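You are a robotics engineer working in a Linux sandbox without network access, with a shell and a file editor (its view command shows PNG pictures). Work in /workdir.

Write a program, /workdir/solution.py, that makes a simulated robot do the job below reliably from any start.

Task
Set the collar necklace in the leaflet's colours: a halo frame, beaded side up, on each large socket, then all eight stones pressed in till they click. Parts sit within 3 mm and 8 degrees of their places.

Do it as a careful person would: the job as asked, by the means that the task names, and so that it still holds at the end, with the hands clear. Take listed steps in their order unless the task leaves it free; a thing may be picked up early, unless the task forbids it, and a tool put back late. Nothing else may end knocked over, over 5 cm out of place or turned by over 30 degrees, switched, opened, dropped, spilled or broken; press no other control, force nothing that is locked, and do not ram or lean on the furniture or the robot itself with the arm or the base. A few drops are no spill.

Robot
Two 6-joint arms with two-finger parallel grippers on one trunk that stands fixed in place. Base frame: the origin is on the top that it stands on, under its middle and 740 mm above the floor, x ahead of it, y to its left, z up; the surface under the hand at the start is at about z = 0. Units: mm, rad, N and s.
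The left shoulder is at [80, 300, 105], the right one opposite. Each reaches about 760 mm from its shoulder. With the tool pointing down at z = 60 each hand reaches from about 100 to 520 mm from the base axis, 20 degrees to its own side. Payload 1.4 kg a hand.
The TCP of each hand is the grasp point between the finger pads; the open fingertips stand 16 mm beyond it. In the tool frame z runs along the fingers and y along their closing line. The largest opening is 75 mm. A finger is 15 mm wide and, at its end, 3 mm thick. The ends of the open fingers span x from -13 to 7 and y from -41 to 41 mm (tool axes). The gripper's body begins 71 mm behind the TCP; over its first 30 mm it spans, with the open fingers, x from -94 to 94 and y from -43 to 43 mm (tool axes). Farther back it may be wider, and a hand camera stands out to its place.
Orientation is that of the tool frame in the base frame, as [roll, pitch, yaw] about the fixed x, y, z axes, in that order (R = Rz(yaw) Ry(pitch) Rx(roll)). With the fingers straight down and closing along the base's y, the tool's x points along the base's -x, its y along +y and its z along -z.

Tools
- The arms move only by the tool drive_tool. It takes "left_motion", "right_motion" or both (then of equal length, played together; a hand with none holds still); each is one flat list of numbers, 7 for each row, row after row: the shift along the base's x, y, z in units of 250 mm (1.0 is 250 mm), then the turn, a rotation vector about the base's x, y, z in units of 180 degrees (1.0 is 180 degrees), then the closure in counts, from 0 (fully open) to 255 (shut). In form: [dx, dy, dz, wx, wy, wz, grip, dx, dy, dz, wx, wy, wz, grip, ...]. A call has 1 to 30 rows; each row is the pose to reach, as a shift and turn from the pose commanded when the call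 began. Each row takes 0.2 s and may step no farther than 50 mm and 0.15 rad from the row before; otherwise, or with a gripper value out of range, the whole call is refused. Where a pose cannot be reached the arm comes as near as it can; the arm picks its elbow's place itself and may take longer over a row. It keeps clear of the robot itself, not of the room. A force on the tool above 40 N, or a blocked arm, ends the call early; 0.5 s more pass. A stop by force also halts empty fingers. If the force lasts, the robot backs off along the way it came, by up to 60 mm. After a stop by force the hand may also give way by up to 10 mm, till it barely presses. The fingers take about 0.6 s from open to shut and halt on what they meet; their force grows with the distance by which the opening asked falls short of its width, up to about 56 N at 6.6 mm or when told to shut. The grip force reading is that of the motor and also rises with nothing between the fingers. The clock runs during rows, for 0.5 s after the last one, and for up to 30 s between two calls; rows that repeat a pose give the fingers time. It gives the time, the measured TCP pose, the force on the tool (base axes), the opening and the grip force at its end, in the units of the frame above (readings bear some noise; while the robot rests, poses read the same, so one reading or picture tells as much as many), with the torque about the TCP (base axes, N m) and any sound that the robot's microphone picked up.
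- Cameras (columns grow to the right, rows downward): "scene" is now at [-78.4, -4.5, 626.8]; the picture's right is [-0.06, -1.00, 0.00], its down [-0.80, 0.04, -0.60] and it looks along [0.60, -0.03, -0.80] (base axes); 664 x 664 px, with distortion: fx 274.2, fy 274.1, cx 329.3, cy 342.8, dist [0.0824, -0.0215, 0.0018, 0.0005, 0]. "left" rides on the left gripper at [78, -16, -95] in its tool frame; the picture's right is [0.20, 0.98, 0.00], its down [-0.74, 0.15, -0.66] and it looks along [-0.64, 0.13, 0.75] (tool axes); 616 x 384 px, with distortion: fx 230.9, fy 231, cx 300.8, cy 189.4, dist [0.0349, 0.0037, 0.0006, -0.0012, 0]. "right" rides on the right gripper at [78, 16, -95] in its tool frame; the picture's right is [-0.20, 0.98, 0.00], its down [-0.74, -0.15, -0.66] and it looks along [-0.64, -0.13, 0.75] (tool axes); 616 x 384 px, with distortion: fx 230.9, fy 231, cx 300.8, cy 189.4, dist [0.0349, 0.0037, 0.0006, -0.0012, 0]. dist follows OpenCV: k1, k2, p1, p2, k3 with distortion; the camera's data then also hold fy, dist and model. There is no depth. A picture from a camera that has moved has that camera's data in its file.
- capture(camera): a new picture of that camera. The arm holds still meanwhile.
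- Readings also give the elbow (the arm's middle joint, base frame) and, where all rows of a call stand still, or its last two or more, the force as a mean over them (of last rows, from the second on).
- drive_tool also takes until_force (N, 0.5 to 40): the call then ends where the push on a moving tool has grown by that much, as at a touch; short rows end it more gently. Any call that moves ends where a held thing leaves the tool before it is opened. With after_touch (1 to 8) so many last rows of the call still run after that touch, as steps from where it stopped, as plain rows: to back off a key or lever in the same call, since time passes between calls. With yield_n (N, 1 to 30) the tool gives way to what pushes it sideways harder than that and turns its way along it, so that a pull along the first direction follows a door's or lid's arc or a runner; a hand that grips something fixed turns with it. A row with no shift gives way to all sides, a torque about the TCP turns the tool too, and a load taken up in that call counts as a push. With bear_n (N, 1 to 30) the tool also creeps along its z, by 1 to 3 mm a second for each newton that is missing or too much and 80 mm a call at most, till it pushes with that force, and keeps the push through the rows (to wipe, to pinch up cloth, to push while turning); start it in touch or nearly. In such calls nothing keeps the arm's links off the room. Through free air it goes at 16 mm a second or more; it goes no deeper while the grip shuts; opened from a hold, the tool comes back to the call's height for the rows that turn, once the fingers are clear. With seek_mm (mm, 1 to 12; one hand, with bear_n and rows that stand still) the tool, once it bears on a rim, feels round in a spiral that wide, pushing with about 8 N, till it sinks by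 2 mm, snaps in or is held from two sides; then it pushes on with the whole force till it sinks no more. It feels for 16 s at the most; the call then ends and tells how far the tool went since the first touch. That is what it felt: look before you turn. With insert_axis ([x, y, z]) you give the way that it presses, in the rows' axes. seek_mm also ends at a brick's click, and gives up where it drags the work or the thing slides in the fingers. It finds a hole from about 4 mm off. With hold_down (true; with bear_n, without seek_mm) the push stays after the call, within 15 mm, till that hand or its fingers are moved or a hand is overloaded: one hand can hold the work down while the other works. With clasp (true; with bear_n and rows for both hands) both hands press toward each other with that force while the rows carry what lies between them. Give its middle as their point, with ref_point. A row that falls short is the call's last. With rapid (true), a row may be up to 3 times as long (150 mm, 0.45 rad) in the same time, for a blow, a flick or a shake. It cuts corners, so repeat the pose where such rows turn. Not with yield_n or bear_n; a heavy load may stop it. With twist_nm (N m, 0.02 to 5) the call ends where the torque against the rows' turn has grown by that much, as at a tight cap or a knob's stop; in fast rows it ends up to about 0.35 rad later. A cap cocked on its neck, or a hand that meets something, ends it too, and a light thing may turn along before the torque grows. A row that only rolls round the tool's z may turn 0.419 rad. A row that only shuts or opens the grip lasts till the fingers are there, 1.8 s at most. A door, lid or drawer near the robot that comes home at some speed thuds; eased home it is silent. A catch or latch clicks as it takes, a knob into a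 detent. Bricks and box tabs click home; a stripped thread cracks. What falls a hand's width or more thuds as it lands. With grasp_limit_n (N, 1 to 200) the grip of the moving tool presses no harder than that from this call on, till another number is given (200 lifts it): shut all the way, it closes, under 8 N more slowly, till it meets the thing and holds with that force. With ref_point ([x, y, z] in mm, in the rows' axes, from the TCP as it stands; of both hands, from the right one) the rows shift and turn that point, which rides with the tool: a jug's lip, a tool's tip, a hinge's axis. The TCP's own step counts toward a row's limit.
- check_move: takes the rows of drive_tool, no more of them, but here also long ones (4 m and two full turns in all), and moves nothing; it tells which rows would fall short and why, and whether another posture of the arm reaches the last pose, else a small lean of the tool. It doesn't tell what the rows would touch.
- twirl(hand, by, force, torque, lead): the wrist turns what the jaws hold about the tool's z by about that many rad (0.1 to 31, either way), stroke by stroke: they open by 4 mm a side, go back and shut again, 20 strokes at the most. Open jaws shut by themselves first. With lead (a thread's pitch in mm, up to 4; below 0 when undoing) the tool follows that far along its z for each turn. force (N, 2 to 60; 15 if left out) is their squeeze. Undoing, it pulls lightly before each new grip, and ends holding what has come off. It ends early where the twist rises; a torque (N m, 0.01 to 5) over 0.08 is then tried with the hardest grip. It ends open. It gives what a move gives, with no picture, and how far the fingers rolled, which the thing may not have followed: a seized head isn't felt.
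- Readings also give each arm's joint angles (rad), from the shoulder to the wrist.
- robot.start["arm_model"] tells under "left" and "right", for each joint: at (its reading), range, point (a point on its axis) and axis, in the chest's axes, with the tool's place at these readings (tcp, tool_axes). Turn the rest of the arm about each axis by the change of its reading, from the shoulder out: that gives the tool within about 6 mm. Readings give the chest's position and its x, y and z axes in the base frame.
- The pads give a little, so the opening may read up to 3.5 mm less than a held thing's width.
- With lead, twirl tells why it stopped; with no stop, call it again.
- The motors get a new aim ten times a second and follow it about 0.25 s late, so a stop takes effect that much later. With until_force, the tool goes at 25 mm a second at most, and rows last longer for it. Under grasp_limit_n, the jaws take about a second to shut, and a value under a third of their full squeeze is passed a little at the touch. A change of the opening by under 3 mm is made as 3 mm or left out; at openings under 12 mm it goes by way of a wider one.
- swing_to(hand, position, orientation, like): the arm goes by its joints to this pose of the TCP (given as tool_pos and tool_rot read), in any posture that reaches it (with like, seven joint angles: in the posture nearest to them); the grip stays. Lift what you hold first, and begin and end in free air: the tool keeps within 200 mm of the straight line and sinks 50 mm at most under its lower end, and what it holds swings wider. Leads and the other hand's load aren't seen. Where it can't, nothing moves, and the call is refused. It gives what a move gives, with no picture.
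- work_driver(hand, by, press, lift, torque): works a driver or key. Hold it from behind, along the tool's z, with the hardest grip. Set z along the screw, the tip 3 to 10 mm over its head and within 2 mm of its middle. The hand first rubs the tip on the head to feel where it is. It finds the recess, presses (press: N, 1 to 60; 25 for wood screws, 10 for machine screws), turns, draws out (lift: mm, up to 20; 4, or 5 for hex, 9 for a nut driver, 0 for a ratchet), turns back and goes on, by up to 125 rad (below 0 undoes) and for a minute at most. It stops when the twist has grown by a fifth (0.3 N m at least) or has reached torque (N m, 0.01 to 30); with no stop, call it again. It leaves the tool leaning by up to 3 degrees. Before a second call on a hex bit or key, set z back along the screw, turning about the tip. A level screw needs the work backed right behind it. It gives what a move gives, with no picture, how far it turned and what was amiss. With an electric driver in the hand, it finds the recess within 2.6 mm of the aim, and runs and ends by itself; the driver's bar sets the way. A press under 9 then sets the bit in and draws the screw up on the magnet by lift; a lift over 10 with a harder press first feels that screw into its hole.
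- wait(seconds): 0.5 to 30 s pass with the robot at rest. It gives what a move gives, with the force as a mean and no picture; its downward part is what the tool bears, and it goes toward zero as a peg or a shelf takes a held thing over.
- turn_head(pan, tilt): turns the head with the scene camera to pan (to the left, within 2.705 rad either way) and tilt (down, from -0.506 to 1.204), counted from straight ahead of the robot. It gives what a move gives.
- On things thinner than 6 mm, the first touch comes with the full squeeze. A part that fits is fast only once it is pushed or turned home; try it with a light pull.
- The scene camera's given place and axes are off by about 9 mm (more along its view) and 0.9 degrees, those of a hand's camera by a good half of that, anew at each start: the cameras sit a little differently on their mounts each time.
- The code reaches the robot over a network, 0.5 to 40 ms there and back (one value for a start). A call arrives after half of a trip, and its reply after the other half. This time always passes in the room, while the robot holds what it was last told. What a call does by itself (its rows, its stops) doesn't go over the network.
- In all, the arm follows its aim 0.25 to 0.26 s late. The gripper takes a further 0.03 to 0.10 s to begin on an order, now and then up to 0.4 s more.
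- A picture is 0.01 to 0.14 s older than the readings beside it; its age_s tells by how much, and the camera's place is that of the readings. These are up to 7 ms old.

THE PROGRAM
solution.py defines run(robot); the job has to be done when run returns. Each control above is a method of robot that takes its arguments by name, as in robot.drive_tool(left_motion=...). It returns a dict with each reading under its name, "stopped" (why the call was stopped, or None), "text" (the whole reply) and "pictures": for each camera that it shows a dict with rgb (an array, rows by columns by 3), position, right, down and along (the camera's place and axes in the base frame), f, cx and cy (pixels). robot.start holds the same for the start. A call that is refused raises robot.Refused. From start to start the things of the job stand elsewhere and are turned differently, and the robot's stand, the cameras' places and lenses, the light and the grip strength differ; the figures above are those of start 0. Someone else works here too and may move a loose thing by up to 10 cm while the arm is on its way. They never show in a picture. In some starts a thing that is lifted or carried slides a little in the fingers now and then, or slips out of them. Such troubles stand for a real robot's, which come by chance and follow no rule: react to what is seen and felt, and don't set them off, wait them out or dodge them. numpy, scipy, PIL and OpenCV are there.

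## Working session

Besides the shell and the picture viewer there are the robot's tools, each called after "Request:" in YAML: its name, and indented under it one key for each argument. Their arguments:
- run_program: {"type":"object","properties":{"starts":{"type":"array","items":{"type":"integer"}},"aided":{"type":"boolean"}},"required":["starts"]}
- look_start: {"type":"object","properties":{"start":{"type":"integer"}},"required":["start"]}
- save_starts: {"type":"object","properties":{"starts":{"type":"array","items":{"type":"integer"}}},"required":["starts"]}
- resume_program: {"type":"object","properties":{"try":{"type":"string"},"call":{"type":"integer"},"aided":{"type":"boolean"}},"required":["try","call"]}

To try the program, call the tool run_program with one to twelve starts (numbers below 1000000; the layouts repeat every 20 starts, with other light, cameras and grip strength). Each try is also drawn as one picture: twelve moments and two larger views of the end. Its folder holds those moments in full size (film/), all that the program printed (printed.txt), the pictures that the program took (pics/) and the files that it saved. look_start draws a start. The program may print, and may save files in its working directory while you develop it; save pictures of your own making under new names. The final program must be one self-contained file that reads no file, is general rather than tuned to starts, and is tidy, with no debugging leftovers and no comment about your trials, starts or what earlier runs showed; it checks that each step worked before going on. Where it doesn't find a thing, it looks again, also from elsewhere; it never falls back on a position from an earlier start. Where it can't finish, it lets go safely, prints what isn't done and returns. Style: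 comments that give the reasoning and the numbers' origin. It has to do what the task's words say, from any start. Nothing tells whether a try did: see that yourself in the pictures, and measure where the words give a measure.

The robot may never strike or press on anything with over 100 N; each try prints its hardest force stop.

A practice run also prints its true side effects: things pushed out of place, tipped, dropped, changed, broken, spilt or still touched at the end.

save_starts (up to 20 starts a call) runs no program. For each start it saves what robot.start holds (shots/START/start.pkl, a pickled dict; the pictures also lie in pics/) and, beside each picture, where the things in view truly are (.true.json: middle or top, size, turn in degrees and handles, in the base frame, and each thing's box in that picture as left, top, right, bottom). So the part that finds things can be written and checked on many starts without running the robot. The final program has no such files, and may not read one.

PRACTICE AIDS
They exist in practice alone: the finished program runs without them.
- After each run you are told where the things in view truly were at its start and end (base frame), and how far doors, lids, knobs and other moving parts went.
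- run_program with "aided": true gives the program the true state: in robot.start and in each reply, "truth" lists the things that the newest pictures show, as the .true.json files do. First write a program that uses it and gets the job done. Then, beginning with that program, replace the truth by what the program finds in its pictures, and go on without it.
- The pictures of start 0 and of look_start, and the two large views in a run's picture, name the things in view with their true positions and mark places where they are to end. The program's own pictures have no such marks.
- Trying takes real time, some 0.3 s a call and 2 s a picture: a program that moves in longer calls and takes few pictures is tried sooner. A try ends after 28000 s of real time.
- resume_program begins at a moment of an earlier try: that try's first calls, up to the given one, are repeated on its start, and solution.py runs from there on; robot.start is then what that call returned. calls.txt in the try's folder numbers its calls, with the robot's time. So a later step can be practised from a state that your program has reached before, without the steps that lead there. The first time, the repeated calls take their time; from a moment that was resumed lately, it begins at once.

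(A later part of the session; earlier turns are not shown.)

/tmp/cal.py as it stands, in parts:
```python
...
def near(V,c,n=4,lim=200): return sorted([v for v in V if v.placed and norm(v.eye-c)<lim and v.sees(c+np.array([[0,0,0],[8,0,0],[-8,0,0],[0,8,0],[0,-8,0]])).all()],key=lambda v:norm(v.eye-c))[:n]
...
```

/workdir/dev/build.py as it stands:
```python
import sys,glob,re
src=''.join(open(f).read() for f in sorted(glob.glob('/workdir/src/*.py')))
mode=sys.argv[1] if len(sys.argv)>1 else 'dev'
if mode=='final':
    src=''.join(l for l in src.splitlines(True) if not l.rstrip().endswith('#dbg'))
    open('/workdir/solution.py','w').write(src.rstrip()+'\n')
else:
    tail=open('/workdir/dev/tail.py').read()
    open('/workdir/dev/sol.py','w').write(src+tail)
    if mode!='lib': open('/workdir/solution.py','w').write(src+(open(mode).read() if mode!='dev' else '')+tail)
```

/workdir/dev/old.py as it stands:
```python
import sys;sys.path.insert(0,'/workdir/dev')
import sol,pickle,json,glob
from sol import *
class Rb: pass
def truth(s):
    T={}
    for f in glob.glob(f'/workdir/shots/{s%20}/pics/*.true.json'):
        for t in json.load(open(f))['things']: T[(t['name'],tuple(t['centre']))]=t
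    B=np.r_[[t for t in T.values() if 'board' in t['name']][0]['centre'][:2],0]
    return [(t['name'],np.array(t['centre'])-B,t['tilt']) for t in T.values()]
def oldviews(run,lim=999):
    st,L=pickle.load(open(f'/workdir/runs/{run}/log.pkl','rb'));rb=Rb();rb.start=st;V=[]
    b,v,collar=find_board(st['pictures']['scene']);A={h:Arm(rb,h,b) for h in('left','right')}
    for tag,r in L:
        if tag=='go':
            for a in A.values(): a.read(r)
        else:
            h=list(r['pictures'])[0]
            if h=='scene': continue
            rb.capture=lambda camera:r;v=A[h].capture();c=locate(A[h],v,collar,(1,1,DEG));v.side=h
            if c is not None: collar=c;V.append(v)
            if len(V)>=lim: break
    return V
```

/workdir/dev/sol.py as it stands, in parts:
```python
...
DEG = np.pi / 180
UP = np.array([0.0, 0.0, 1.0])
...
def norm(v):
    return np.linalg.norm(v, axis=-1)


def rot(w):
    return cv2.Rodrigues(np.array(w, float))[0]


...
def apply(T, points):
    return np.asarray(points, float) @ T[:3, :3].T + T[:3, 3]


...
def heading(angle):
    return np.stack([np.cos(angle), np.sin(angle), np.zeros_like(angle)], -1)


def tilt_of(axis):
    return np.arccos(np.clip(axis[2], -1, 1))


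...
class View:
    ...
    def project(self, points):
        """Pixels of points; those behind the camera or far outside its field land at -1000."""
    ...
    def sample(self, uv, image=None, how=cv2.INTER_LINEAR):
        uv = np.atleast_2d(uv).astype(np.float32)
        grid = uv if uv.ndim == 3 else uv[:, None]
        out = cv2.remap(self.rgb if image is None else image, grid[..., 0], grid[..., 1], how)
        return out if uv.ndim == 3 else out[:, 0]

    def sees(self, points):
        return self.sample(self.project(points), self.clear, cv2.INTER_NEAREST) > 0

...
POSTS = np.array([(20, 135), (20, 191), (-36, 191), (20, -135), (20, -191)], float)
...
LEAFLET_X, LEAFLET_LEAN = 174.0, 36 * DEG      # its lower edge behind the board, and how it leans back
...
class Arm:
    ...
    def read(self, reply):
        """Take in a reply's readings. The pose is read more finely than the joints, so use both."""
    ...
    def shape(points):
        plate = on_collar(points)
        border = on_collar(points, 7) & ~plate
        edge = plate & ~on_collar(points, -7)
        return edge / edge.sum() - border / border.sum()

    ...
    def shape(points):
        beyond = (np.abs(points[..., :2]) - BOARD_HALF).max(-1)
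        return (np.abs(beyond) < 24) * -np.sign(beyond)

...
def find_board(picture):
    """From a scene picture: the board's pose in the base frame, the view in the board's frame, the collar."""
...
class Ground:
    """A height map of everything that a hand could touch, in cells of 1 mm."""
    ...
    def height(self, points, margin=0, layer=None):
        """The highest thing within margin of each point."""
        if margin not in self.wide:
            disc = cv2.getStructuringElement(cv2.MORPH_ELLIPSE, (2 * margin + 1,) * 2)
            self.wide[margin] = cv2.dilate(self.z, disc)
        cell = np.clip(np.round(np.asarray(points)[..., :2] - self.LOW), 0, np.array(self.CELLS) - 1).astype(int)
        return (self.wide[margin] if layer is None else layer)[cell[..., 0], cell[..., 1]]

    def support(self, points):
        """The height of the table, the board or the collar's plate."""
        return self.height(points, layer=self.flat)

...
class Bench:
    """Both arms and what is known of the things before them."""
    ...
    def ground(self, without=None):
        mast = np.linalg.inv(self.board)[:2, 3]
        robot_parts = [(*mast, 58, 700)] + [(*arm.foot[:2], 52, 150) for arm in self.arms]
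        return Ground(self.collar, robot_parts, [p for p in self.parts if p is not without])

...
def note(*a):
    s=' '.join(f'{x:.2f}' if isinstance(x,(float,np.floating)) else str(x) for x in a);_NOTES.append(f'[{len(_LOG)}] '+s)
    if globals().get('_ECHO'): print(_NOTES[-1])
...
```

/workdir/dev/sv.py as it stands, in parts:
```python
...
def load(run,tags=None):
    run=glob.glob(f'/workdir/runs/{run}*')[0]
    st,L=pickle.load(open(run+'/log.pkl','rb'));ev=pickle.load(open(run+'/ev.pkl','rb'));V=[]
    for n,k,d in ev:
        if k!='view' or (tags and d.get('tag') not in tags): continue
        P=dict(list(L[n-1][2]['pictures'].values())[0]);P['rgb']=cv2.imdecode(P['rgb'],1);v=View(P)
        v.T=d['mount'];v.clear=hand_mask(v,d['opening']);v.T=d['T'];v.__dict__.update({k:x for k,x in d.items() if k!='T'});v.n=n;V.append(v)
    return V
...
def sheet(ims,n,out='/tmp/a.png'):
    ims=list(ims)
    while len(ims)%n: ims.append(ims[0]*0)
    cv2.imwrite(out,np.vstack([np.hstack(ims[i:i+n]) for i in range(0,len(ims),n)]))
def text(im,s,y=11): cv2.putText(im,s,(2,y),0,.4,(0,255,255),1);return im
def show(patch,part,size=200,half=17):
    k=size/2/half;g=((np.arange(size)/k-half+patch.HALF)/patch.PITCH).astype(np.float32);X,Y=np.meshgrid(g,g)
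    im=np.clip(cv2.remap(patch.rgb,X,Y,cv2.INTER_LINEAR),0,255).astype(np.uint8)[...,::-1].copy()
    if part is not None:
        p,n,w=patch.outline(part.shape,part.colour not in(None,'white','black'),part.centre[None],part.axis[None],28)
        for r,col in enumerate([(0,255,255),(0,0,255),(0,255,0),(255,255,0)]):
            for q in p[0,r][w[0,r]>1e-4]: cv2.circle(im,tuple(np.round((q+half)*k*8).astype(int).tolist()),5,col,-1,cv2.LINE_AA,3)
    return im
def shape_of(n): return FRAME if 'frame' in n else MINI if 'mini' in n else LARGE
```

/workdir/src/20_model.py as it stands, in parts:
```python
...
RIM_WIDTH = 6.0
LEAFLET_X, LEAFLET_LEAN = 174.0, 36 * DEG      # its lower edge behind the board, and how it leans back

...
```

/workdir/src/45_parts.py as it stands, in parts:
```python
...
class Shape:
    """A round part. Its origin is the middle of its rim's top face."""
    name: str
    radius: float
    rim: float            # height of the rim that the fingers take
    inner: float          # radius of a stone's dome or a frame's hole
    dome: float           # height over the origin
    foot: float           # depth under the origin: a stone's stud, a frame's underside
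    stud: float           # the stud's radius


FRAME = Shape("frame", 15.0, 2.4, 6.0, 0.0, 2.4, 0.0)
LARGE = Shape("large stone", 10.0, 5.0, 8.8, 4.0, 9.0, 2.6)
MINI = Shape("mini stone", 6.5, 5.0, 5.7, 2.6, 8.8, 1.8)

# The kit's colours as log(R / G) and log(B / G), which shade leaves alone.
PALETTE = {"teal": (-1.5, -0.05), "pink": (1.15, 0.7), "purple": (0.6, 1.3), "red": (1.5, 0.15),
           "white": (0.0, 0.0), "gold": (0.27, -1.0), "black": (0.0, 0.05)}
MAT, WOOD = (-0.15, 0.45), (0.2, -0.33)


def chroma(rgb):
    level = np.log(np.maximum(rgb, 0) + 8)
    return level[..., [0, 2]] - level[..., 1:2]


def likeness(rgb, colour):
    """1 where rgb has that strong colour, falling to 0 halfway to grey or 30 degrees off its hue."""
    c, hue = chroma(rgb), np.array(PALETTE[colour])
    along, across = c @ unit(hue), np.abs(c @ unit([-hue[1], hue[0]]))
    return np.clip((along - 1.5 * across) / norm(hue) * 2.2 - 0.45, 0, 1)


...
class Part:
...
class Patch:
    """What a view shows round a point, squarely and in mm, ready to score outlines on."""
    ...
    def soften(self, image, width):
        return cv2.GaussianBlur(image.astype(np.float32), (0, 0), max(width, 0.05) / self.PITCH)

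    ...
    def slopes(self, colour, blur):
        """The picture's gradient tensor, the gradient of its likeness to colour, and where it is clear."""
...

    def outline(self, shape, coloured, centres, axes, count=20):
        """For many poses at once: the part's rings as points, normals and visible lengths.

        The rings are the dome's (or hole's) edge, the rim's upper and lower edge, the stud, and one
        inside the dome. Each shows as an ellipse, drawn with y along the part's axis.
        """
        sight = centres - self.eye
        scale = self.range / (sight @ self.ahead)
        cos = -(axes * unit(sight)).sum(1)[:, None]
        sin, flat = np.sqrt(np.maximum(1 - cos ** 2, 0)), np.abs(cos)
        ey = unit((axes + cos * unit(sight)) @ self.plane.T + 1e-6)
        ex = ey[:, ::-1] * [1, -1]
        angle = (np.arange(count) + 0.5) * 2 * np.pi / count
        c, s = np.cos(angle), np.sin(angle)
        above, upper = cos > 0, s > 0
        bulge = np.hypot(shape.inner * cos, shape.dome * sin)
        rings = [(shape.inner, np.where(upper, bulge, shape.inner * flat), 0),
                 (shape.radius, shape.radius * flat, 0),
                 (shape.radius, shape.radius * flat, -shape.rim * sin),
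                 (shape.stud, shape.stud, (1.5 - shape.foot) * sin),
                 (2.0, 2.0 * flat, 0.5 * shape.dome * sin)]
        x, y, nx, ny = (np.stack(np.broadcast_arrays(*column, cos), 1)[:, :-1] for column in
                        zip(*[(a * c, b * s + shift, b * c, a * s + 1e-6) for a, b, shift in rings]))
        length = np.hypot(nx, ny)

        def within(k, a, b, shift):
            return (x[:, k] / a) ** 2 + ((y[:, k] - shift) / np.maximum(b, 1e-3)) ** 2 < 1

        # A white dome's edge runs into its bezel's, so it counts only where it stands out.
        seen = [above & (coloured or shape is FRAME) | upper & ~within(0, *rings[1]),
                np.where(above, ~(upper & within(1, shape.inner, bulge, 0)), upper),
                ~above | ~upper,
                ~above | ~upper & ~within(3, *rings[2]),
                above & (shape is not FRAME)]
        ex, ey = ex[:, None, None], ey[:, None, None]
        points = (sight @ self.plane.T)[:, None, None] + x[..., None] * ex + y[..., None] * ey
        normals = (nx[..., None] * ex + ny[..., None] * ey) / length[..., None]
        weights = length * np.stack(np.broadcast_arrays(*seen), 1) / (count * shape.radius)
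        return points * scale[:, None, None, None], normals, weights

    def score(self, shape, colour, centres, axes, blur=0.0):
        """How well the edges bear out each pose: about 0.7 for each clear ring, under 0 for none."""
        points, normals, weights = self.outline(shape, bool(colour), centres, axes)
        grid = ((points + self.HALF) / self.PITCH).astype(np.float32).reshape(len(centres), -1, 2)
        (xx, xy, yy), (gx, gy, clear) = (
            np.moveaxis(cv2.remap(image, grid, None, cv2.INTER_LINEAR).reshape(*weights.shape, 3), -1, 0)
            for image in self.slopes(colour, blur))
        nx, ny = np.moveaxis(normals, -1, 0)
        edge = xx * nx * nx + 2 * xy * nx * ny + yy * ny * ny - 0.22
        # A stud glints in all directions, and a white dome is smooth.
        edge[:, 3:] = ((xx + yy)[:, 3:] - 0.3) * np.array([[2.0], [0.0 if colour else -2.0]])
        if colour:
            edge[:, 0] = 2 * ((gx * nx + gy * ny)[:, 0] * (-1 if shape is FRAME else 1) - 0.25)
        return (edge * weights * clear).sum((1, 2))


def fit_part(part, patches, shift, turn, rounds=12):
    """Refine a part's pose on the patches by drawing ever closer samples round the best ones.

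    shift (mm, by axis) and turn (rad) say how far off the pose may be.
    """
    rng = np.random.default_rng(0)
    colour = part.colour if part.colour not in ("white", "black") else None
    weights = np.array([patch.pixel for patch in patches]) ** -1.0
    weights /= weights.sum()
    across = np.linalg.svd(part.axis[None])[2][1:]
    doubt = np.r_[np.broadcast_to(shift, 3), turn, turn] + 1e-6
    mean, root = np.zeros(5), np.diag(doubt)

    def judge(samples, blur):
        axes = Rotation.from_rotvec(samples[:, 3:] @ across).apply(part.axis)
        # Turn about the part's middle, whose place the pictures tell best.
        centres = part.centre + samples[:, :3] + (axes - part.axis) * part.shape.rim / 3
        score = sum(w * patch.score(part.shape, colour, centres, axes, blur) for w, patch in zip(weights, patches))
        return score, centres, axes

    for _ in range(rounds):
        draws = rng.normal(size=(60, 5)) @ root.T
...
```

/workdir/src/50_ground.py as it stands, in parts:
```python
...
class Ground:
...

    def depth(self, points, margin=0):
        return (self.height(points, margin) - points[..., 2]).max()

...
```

```bash
cd /workdir && sed -i 's/^LEAFLET_X, LEAFLET_LEAN = 174.0, 36 \* DEG /LEAFLET_X, LEAFLET_LEAN = 168.0, 31.5 * DEG/' src/20_model.py && python3 - <<'E'
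s=open('src/45_parts.py').read()
s=s.replace('"frame", 15.0, 2.4, 6.0,','"frame", 15.0, 2.4, 6.3,').replace('10.0, 5.0, 8.8, 4.0, 9.0','10.1, 4.7, 8.8, 4.2, 8.9').replace('6.5, 5.0, 5.7, 2.6, 8.8','6.55, 4.7, 5.7, 2.9, 8.75')
s=s.replace('''    stud: float           # the stud's radius
''','''    stud: float           # the stud's radius

    def hull(self):
        rings = [(self.radius, 0), (self.radius, -self.rim), (0.65 * self.radius, -self.rim),
                 (self.stud, -self.foot), (0.6 * self.inner, 0.8 * self.dome), (0.2 * self.inner, self.dome)]
        return np.concatenate([r * heading(np.arange(12) * np.pi / 6) + z * UP for r, z in rings])
''')
s=s.replace('''        seen = [above & (coloured or shape is FRAME) | upper & ~within(0, *rings[1]),
                np.where(above, ~(upper & within(1, shape.inner, bulge, 0)), upper),
                ~above | ~upper,
''','''        # The rim mirrors the ground, so its far edge is faint, and it counts only clear of the near one.
        far = 0.7 * np.minimum(np.abs(ny[:, 1]) / length[:, 1] * shape.rim * sin / (2.5 * self.pixel), 1)
        seen = [above & (coloured or shape is FRAME) | upper & ~within(0, *rings[1]),
                np.where(above, ~(upper & within(1, shape.inner, bulge, 0)), upper * far),
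                np.where(above, ~upper * far, 1),
''')
s=s.replace("+ yy * ny * ny - 0.22","+ yy * ny * ny - 0.15")
s=s.replace('''def fit_part(part, patches, shift, turn, rounds=12):''','''def fit_part(part, patches, shift, turn, ground=None, rounds=12):''')
s=s.replace('''    shift (mm, by axis) and turn (rad) say how far off the pose may be.
''','''    shift (mm, by axis) and turn (rad) say how far off the pose may be. Given the ground, the part
    has to rest on it.
''')
s=s.replace('''    colour = part.colour if part.colour not in ("white", "black") else None
''','''    colour = part.colour if part.colour != "white" and part.shape is not FRAME else None
''')
s=s.replace('''    mean, root = np.zeros(5), np.diag(doubt)
''','''    mean, root = np.zeros(5), np.diag(doubt)
    hull = part.shape.hull() @ np.r_[across, [part.axis]]
''')
s=s.replace('''        axes = Rotation.from_rotvec(samples[:, 3:] @ across).apply(part.axis)
''','''        turns = Rotation.from_rotvec(samples[:, 3:] @ across).as_matrix()
        axes = turns @ part.axis
''')
s=s.replace('''        return score, centres, axes
''','''        if ground:
            points = centres[:, None] + hull @ turns.transpose(0, 2, 1)
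            sunk = (ground.support(points) - points[..., 2]).max(1)
            afloat = (points[..., 2] - ground.height(points, 1)).min(1)
            score -= 0.06 * np.clip(np.maximum(sunk, afloat) - 0.5, 0, 3)
        return score, centres, axes
''')
s=s.replace('''(gx * nx + gy * ny)[:, 0] * (-1 if shape is FRAME else 1) - 0.25''','''(gx * nx + gy * ny)[:, 0] - 0.25''')
s=s.replace("np.array([[2.0], [0.0 if colour else -2.0]])","np.array([[3.0], [0.0 if colour else -3.0]])")
open('src/45_parts.py','w').write(s)
s=open('dev/sv.py').read()
s+='''def near(V,c,n=4,lim=200): return sorted([v for v in V if v.placed and norm(v.eye-c)<lim and v.sees(c+np.array([[0,0,0],[8,0,0],[-8,0,0],[0,8,0],[0,-8,0]])).all()],key=lambda v:norm(v.eye-c))[:n]
'''
s=s.replace("not in(None,'white','black')","not in(None,'white','black','gold')")
open('dev/sv.py','w').write(s)
E
python3 dev/build.py lib; cat > /tmp/g.py <<'E'
import sys,time;sys.path.insert(0,'/workdir/dev')
from sv import *
o=[];E=[]
for s in (130,135,136,137,139):
    V=load(f'011_start{s}');G=Ground(V[-1].collar,[])
    for n,c,t in truth(s):
        if 'snap' in n:
            if (s,n[:3])==(135,'red'): c=np.array([-254,-153,5.]);t=34
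            W=near(V,c,4)
            if not W: continue
            P=[Patch(v,c) for v in W];sh=shape_of(n);col=n.split()[0]
            A=[UP,-UP]+[rot(heading(np.array(a))*.7)@UP for a in np.arange(5)*1.257]
            r=[fit_part(Part(sh,col if a[2]>0 else None,c+[1.,-1.,0]+2.5*a,a),P,2.,.3,G) for a in A];p=max(r,key=lambda p:p.score)
            u=max([fit_part(Part(sh,col,np.r_[p.centre[:2],g+sh.foot],UP),P,(1,1,0),0,G) for g in {G.support(p.centre+d) for d in 2*heading(np.arange(6.))}],key=lambda p:p.score)
            e=p.centre-c-p.axis*(2.4 if sh is LARGE else 3.)
            if t>2 or col=='white' or tilt_of(p.axis)>6*DEG: print(s,n[:8],t,'tilt %.0f'%(tilt_of(p.axis)/DEG),e.round(1),'up %.2f'%u.score,np.array([q.score for q in r]),len(W))
            if t>20 and (col=='white' or t>50): o+=[text(show(P[k],p,200,14),f'{s} {n[:5]} {t}') for k in range(3)]
sheet(o,9)
E
python3 /tmp/g.py
```

```text
130 white mi 35 tilt 29 [0.5 0.5 1. ] up 0.44 [0.52 0.36 0.53 0.54 0.53 0.41 0.47] 4
130 white mi 54 tilt 51 [ 0.2 -0.1  0.8] up 0.23 [0.27 0.18 0.25 0.2  0.29 0.45 0.26] 4
135 teal sna 3 tilt 176 [-0.2 -0.5 -0.5] up 0.21 [0.26 0.28 0.26 0.26 0.26 0.26 0.26] 4
135 pink sna 160 tilt 159 [-0.3 -0.1 -0.3] up -0.15 [ 0.1   0.57 -0.1   0.08  0.09  0.1   0.1 ] 4
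135 white mi 0 tilt 4 [-0.3  0.2 -0.5] up 0.67 [0.72 0.45 0.72 0.44 0.72 0.72 0.72] 4
135 red mini 34 tilt 52 [-0.3 -1.4  0.7] up 0.63 [0.73 0.62 0.48 0.68 0.74 0.74 0.71] 1
135 white mi 0 tilt 7 [ 0.   0.2 -0.2] up 0.45 [0.53 0.31 0.53 0.43 0.53 0.45 0.46] 4
136 teal sna 0 tilt 9 [ 0.3 -0.2 -0.4] up 0.49 [0.56 0.48 0.56 0.56 0.56 0.52 0.52] 4
136 white mi 171 tilt 1 [-0.8  0.2 -0.9] up 0.38 [0.49 0.39 0.38 0.38 0.38 0.49 0.39] 4
136 red mini 171 tilt 178 [-0.4 -0.4  0.8] up 0.05 [0.17 0.55 0.21 0.22 0.23 0.07 0.07] 4
136 white mi 0 tilt 9 [ 1.2  0.3 -0.2] up 0.44 [0.49 0.22 0.48 0.48 0.47 0.47 0.49] 4
137 pink sna 9 tilt 8 [ 0.3 -0.3 -0.1] up 0.58 [0.84 0.26 0.84 0.84 0.84 0.84 0.83] 4
137 white mi 29 tilt 33 [-0.4 -0.2 -0. ] up 0.37 [0.55 0.22 0.41 0.38 0.55 0.55 0.42] 4
137 red mini 35 tilt 34 [-0.  -0.2  1.2] up 0.28 [0.6  0.41 0.6  0.6  0.6  0.6  0.6 ] 4
139 pink sna 44 tilt 47 [ 1.2 -0.2 -0.5] up 0.01 [0.67 0.23 0.67 0.65 0.63 0.67 0.67] 4
139 pink sna 24 tilt 20 [-0.5 -0.3 -0.4] up 0.30 [0.63 0.22 0.63 0.59 0.62 0.63 0.63] 4
139 teal sna 0 tilt 12 [ 0.4  0.7 -0.6] up 0.57 [0.79 0.53 0.8  0.79 0.79 0.79 0.79] 1
139 white mi 0 tilt 36 [ 1.  -0.6 -0.9] up 0.39 [0.48 0.41 0.5  0.52 0.49 0.43 0.44] 2
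139 red mini 0 tilt 9 [ 0.3 -0.6  0.4] up 0.39 [0.48 0.26 0.46 0.48 0.48 0.46 0.46] 4
139 white mi 0 tilt 3 [ 0.1 -0.  -0.1] up 0.51 [0.57 0.2  0.57 0.57 0.57 0.57 0.39] 4
```

View /tmp/a.png

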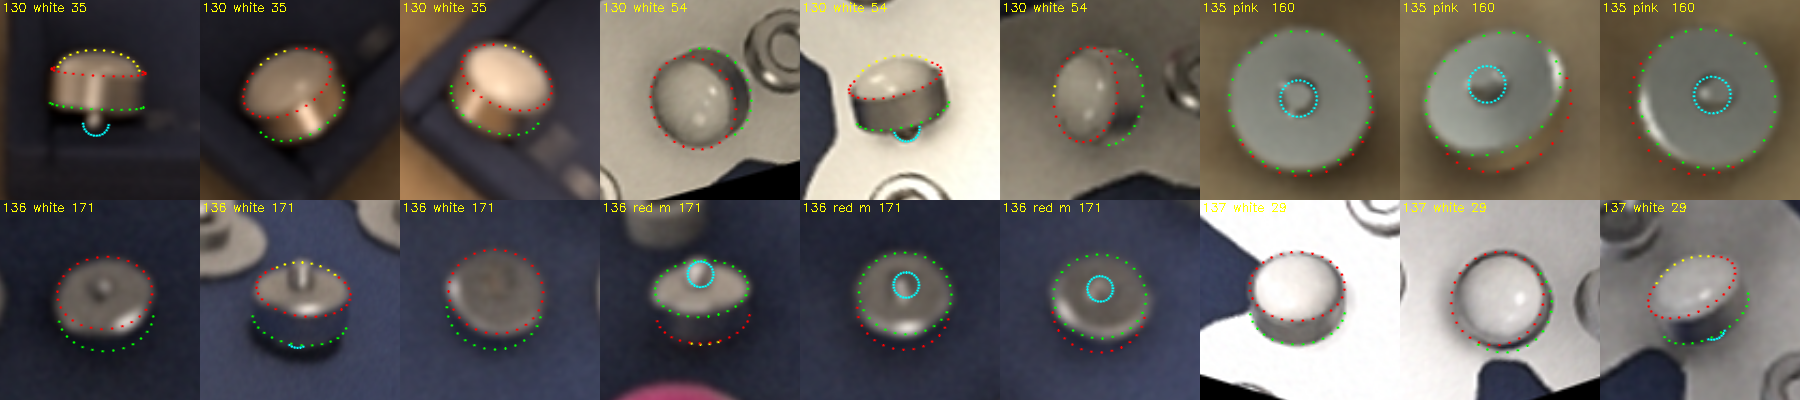

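```bash
cd /workdir && sed -i 's/8.9, 2.6)/8.9, 2.1)/; s/8.75, 1.8)/8.75, 1.4)/' src/45_parts.py && python3 dev/build.py lib && cat > /tmp/g.py <<'E'
import sys,time;sys.path.insert(0,'/workdir/dev')
from sv import *
def rough(pt,c):
    d=c-pt.eye;q=d@pt.plane.T*pt.range/(d@pt.ahead);g=np.arange(-24,24,.3);X,Y=np.meshgrid(g-q[0],g-q[1])
    L=np.log(pt.rgb.mean(2)+12);a=pt.soften(L,.35*pt.pixel)-pt.soften(L,1.2);m=np.hypot(X,Y)<2.2
    return a[m].min()*-100,a[m].std()*100
for r,S in (('011',(130,135,136,137,139)),('009',(110,116,118))):
  for s in S:
    V=load(f'{r}_start{s}');G=Ground(V[-1].collar,[])
    for n,c,t in truth(s):
        if 'mini' in n and ('white' in n or t>90) and not 20<t<90:
            W=near(V,c,4)
            if not W: continue
            P=[Patch(v,c) for v in W];sh=MINI;out=[]
            for a in (1,-1):
                p=fit_part(Part(sh,None,c+2.8*a*UP,a*UP),P,2.,.2,G);vals=[]
                for pt in P:
                    pts,nn,w=pt.outline(sh,False,p.centre[None],p.axis[None]);T=pt.slopes(None,0.)[0];k=4 if a>0 else 3
                    e=cv2.remap(T[...,0]+T[...,2],((pts[0,k]+24)/.3).astype(np.float32)[None],None,1);vals.append(e.mean())
                out+=['%.2f'%p.score,np.array(vals)]
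            print(s,t,*out,np.array([rough(pt,p.centre-5.5*p.axis)[0] for pt in P]).round())
E
python3 /tmp/g.py
```

```text
135 0 0.72 [0.13 0.19 0.17 0.12] 0.48 [0.18 0.19 0.22 0.12] [4. 3. 1. 1.]
135 0 0.53 [0.17 0.15 0.28 0.15] 0.31 [0.06 0.13 0.25 0.07] [3. 2. 4. 2.]
136 171 0.47 [0.09 0.23 0.31 0.24] 0.44 [0.25 0.4  0.41 0.44] [31. 27.  7. 12.]
136 171 0.51 [0.15 0.25 0.45 0.18] 0.56 [0.33 0.53 0.44 0.52] [25. 18.  8.  8.]
136 0 0.49 [0.1  0.19 0.19 0.15] 0.25 [0.06 0.2  0.12 0.25] [2. 3. 1. 1.]
139 0 0.48 [0.2 0.2] 0.49 [0.32 0.41] [2. 2.]
139 0 0.57 [0.04 0.12 0.14 0.07] 0.22 [0.02 0.04 0.21 0.04] [2. 5. 4. 1.]
116 171 0.56 [0.17 0.33 0.28 0.26] 0.50 [0.2  0.29 0.36 0.2 ] [37. 41. 34. 46.]
116 171 0.69 [0.19 0.2  0.17] 0.56 [0.31 0.26 0.32] [35. 24. 35.]
118 0 0.68 [0.22] 0.61 [0.26] [2.]
```

```bash
cd /workdir && python3 - <<'E'
s=open('src/45_parts.py').read()
s=s.replace('''        The rings are the dome's (or hole's) edge, the rim's upper and lower edge, the stud, and one
        inside the dome. Each shows as an ellipse, drawn with y along the part's axis.
''','''        The rings are the dome's (or hole's) edge, the rim's upper and lower edge, and the stud.
        Each shows as an ellipse, drawn with y along the part's axis.
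''')
s=s.replace('''(1.5 - shape.foot) * sin),
                 (2.0, 2.0 * flat, 0.5 * shape.dome * sin)]''','''(1.5 - shape.foot) * sin)]''')
s=s.replace('''*rings[2]),
                above & (shape is not FRAME)]''','''*rings[2])]''')
s=s.replace('''        # A stud glints in all directions, and a white dome is smooth.
        edge[:, 3:] = ((xx + yy)[:, 3:] - 0.3) * np.array([[3.0], [0.0 if colour else -3.0]])
''','''        edge[:, 3] = 2 * ((xx + yy)[:, 3] - 0.2)      # a stud glints in all directions
''')
s=s.replace('''    def outline(self''','''    def spot(self, points):
        """The patch's cells that show points."""
        sight = points - self.eye
        where = sight @ self.plane.T * self.range / (sight @ self.ahead)[..., None]
        return ((where + self.HALF) / self.PITCH).astype(np.float32).reshape(1, -1, 2)

    def colours(self, points):
        cells = self.spot(points)
        return cv2.remap(self.rgb, cells, None, cv2.INTER_LINEAR)[0][
            cv2.remap(self.clear, cells, None, cv2.INTER_NEAREST)[0] > 0]

    def blotch(self, point):
        """How much darker than its surroundings the darkest place within 2 mm of point is."""
        level = np.log(self.rgb.mean(2) + 12)
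        dark = self.soften(level, 1.2) - self.soften(level, 0.35 * self.pixel)
        dark = cv2.dilate(dark * self.clear, cv2.getStructuringElement(cv2.MORPH_ELLIPSE, (13, 13)))
        return cv2.remap(dark, self.spot(point), None, cv2.INTER_LINEAR)[0, 0]

    def outline(self''')
s=s.replace('''MAT, WOOD = (-0.15, 0.45), (0.2, -0.33)
''','''STONES = {"teal": LARGE, "pink": LARGE, "purple": LARGE, "red": MINI}
''')
s+='''

def ring_points(part, radii, z=0.0):
    across = np.linalg.svd(part.axis[None])[2][1:]
    circle = heading(np.arange(24) * np.pi / 12)[:, :2] @ across
    return np.concatenate([part.centre + z * part.axis + r * circle for r in radii])


def best_views(views, point, count=4):
    """The nearest views that show point and a good part of its surroundings."""
    around = point + np.r_[[np.zeros(3)], 7 * heading(np.arange(6.0))]
    shown = [v for v in views if v.placed and v.sees(around).sum() >= 6]
    shown.sort(key=lambda v: norm(v.eye - point))
    return [v for v in shown[:count] if norm(v.eye - point) < 1.8 * norm(shown[0].eye - point)]


def recognise_frame(views, point, ground):
    """The frame near point, if there is one. Gold and black both lack the blue of all that they lie on."""
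    views = best_views(views, point)
    if not views:
        return None
    patches = [Patch(v, point) for v in views]
    frame = fit_part(Part(FRAME, "black", point, UP, views=views), patches, (2, 2, 1.5), 0.15, ground)
    ring, outside = ([p.colours(ring_points(frame, radii)) for p in patches] for radii in ((9, 11, 13), (18, 19)))
    pairs = [(a, b) for a, b in zip(ring, outside) if min(len(a), len(b)) > 20]
    if not pairs:
        return None
    lack = np.median([np.log((np.median(b[:, 2]) + 8) / (np.median(a[:, 2]) + 8)) for a, b in pairs])
    hue = np.median([np.median(chroma(a), 0) for a, _ in pairs], 0)
    frame.colour = min(("gold", "black"), key=lambda name: norm(hue - PALETTE[name]))
    note('frame?',frame.centre,frame.score,lack,hue)  #dbg
    return frame if frame.score > 0.12 and lack > 0.15 and norm(hue - PALETTE[frame.colour]) < 0.6 else None


def recognise_stone(views, point, ground):
    """The stone that explains the pictures near point best, in any attitude; its score tells how well."""
    views = best_views(views, point)
    if not views:
        return None
    patches = [Patch(v, point) for v in views]
    disc = point + np.concatenate([r * heading(np.arange(12) * np.pi / 6) for r in (1.5, 3, 4.5, 6)])
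    pixels = np.concatenate([p.colours(disc) for p in patches])
    shares = {name: likeness(pixels, name).mean() for name in STONES}
    colour = max(shares, key=shares.get)
    kinds = [(STONES[colour], colour)] if shares[colour] > 0.12 else [(MINI, "white"), (LARGE, None)]
    axes = [UP, -UP] + [rot(heading(a) * tilt * DEG) @ UP for tilt in (45, 95) for a in np.arange(6) * np.pi / 3]

    def fit(stone, *doubt, rounds):
        stone = fit_part(stone, patches, *doubt, ground, rounds)
        facing = [p for p in patches if p.ahead @ stone.axis < -0.5]
        if stone.colour == "white" and facing:
            # A dome is smooth (under 5 %); the stud of a stone on its face makes a blotch (10 % and more).
            stone.score -= 3 * max(np.mean([p.blotch(stone.centre + 1.5 * stone.axis) for p in facing]) - 0.05, 0)
        if stone.colour is None and stone.axis[2] > 0:
            stone.score -= 0.3
        return stone

    guesses = [fit(Part(shape, name, point + 2 * axis, axis, views=views), 2.2, 0.3, rounds=4)
               for shape, name in kinds for axis in axes if name or axis[2] < 0]
    guesses.sort(key=lambda stone: -stone.score)
    stone = max((fit(guess, 1.0, 0.2, rounds=9) for guess in guesses[:4]), key=lambda stone: stone.score)
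    if stone.colour == "white" and stone.axis[2] < -0.3:
        stone.colour = None
    if tilt_of(stone.axis) < 20 * DEG:
        # Most stones stand on their studs, which tells their height and axis better than the pictures.
        for z in set(ground.support(stone.centre + 1.5 * heading(np.arange(6.0)))):
            upright = Part(stone.shape, stone.colour, np.r_[stone.centre[:2], z + stone.shape.foot], UP, views=views)
            upright = fit(upright, (1, 1, 0), 0, rounds=7)
            if upright.score > 0.8 * stone.score:
                stone = upright
    return stone


def hints(views, ground, low, high):
    """Places between the corners low and high that may hold a frame or a stone, likeliest first.

    The views are laid over each other at the parts' heights. A frame shows as a ring without blue,
    a stone by its colour or by edges where the board and the collar have none.
    """
    xs, ys = (np.arange(a - 20, b + 20, 1.5) for a, b in zip(low, high))
    grid = np.stack(np.broadcast_arrays(xs[:, None], ys[None], 0.0), -1)
    layers = np.array([3.0, 8.0, 12.0, 16.5, 20.5])
    total, weights = np.zeros((len(layers), *grid.shape[:2], 2)), np.zeros((len(layers), *grid.shape[:2], 1))
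    known = ground.edges()
    for view in views:
        if not view.placed:
            continue
        level = np.log(view.rgb + 12)
        slope = np.array(np.gradient(cv2.GaussianBlur(level, (0, 0), 0.7), axis=(0, 1)))
        energy = (slope ** 2).sum(0).mean(2)
        energy /= energy + 0.05 ** 2
        plain = view.clear.copy()
        uv = np.round(view.project(known)).astype(int)
        uv = uv[((uv >= 0) & (uv < plain.shape[::-1])).all(1)]
        plain[uv[:, 1], uv[:, 0]] = 0
        colour = np.max([likeness(view.rgb, name) for name in STONES], 0)
        marks = np.dstack([energy * cv2.erode(plain, np.ones((5, 5), np.uint8)) + colour,
                           level[..., 2], view.clear]).astype(np.float32)
        for k, z in enumerate(layers):
            seen = view.sample(view.project(grid + z * UP), marks)
            weight = (seen[..., 2:] > 0.99) * (150 / norm(grid + z * UP - view.eye))[..., None] ** 4
            total[k] += weight * seen[..., :2]
            weights[k] += weight
    fused, floor = total / (weights + 1e-9), ground.support(grid)
    radius = norm(np.mgrid[-14:15, -14:15].T) * 1.5

    def mean(image, inner, outer):
        kernel = (radius >= inner) & (radius < outer)
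        return cv2.filter2D(image, -1, kernel / kernel.sum())

    def peaks(responses, height, least):
        layer = np.abs(layers[:, None, None] - floor - height).argmin(0)
        response = np.take_along_axis(np.array(responses), layer[None], 0)[0] * ground.open(grid)
        cells = np.argwhere((response == cv2.dilate(response, np.ones((9, 9)))) & (response > least))
        found = [(response[i, j], np.array([xs[i], ys[j], floor[i, j] + height])) for i, j in cells]
        return sorted((pair for pair in found if (pair[1][:2] >= low).all() and (pair[1][:2] <= high).all()),
                      key=lambda pair: -pair[0])

    return (peaks([(mean(f[..., 1], 17, 21) - mean(f[..., 1], 8, 14)) * (cv2.erode(w[..., 0], np.ones((29, 29))) > 0)
                   for f, w in zip(fused, weights)], 2.5, 0.15),
            peaks([mean(f[..., 0], 0, 7.5) - 0.5 * mean(f[..., 0], 13, 18) for f in fused], 7.0, 0.06))
'''
open('src/45_parts.py','w').write(s)
s=open('src/50_ground.py').read()
s=s.replace('''    def depth(self''','''    def open(self, points):
        """Whether a part could lie there: not within the leaflet or the robot."""
        return (self.height(points, 4) < 40) & (points[..., 0] < LEAFLET_X - 6)

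    def edges(self):
        """Points on all that the map knows to show an edge, and on the ruler along the near rim."""
        marked = (cv2.morphologyEx(self.z, cv2.MORPH_GRADIENT, np.ones((2, 2))) > 1.9) | (self.z > self.flat)
        marked &= self.z < 40
        marked[int(-137 - self.LOW[0]):int(-131 - self.LOW[0]), int(-240 - self.LOW[1]):int(240 - self.LOW[1])] = True
        return np.c_[np.argwhere(marked) + self.LOW, self.z[marked]]

    def depth(self''')
open('src/50_ground.py','w').write(s)
s=open('dev/sv.py').read()
s+='''def scene(run):
    run=glob.glob(f'/workdir/runs/{run}*')[0];st,L=pickle.load(open(run+'/log.pkl','rb'))
    P=dict([r['pictures']['scene'] for n,k,r in L if n=='capture' and k['camera']=='scene'][0]);P['rgb']=cv2.imdecode(P['rgb'],1)
    b,v,c=find_board(P);v.placed=True
    class R: start=st
    B=Bench(R);return B,v
'''
open('dev/sv.py','w').write(s)
E
python3 dev/build.py lib; cat > /tmp/g.py <<'E'
import sys,time;sys.path.insert(0,'/workdir/dev')
from sv import *
for r,S in (('011',(130,135,136,137,139)),('009',(110,115,116,117,118,119))):
  for s in S:
    V=load(f'{r}_start{s}',['survey']);B,sv=scene(f'{r}_start{s}');B.collar=V[-1].collar;G=B.ground();t0=time.time()
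    if s==135: V=[v for v in V if v.n<49]
    F,H=hints(V+[sv],G,(-330,-340),(165,340));T=truth(s)+[('white mini',np.array(p),0) for k,p in ((17,(24,-47,14)),(18,(84,48,14))) if k==s%20]
    tag=lambda p:min([(norm(c[:2]-p[:2]),n[:2]+n[-1]) for n,c,t in T if 'board' not in n and 'coll' not in n]+[(9,'--')])[1]
    H=[(v,p) for v,p in H if min(norm(POSTS-p[:2]))>19]
    print(s,'%.1f'%(time.time()-t0),len(F),len(H),' '.join(f'{tag(p)}{v:.2f}'+(str(p[:2].astype(int)) if tag(p)=='--' and i<10 else '') for i,(v,p) in enumerate(H[:16])))
E
python3 /tmp/g.py
```

```text
130 2.2 56 219 pie1.23 rep1.16 tee1.06 pie0.97 pue0.79 --0.65[-281  303] tee0.64 --0.60[145 -64] --0.55[-275  -91] whp0.53 --0.49 --0.46 --0.45 --0.43 --0.39 --0.37
135 2.3 41 143 pie1.39 tee1.31 pue1.25 tee1.15 rep1.11 whp0.66 --0.61[-258 -289] --0.51[-318  243] --0.50[-266  313] --0.49[-324 -336] --0.44 --0.44 --0.43 --0.43 --0.42 pie0.41
136 2.2 32 194 pie1.33 pie1.26 tee1.23 pue1.21 tee1.12 --0.59[-326  -36] --0.58[-287  -36] rep0.54 --0.54[-282 -237] whp0.50 whp0.46 --0.45 --0.43 --0.42 --0.41 --0.41
137 1.9 60 215 tee1.40 pie1.30 rep1.24 pue1.08 tee1.06 pie1.05 --0.64[-182 -280] --0.63[-314  -45] --0.62[-285 -328] --0.61[-305 -328] --0.57 --0.56 --0.55 whi0.55 whp0.52 --0.51
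139 2.3 41 231 tee1.21 pue1.16 pie1.14 rep1.13 pie1.06 tee0.96 --0.68[151 -60] whp0.67 --0.61[-272  240] --0.60[-243 -277] --0.57 --0.56 --0.55 --0.53 --0.51 --0.50
110 2.1 50 200 pie1.33 tee1.27 rep1.21 pue1.12 pie1.08 tee0.86 --0.72[-290 -262] --0.68[-281 -100] --0.66[-281  304] --0.65[-243  304] --0.63 --0.63 --0.61 --0.60 --0.59 --0.59
115 2.4 50 178 pie1.31 pue1.20 tee1.20 tee1.17 rep1.07 --0.73[-254 -246] --0.70[-227 -319] --0.67[-290  253] --0.65[-312 -304] --0.64[-329  253] whp0.63 --0.63 --0.59 --0.59 --0.55 --0.51
116 2.4 35 163 pie1.27 pie1.27 pue1.24 tee1.18 tee1.14 --0.63[-329  -51] rep0.63 --0.63[-291 -232] --0.60[-317 -232] whp0.58 --0.51 --0.50 whp0.41 --0.39 --0.36 --0.34
117 2.2 61 238 tee1.38 pie1.28 tee1.14 pue1.13 rep1.11 pie0.98 --0.73[154  30] --0.65[-176 -279] --0.59[-302 -301] --0.58[-261 -334] --0.57 --0.57 whp0.56 --0.56 --0.55 whi0.54
118 2.3 50 163 pie1.33 rep1.19 pie1.18 pue1.16 tee1.15 tee0.99 --0.69[-230 -264] --0.69[-287  252] --0.69[-234 -336] --0.66[-285 -138] --0.62 --0.62 whi0.61 --0.61 whp0.57 --0.55
119 2.3 61 205 pie1.21 tee1.18 rep1.15 pue1.14 tee1.11 pie1.01 --0.75[-246 -252] whp0.67 --0.66[-233 -328] --0.65[-327  253] --0.62 --0.61 --0.59 --0.59 --0.56 --0.55
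```

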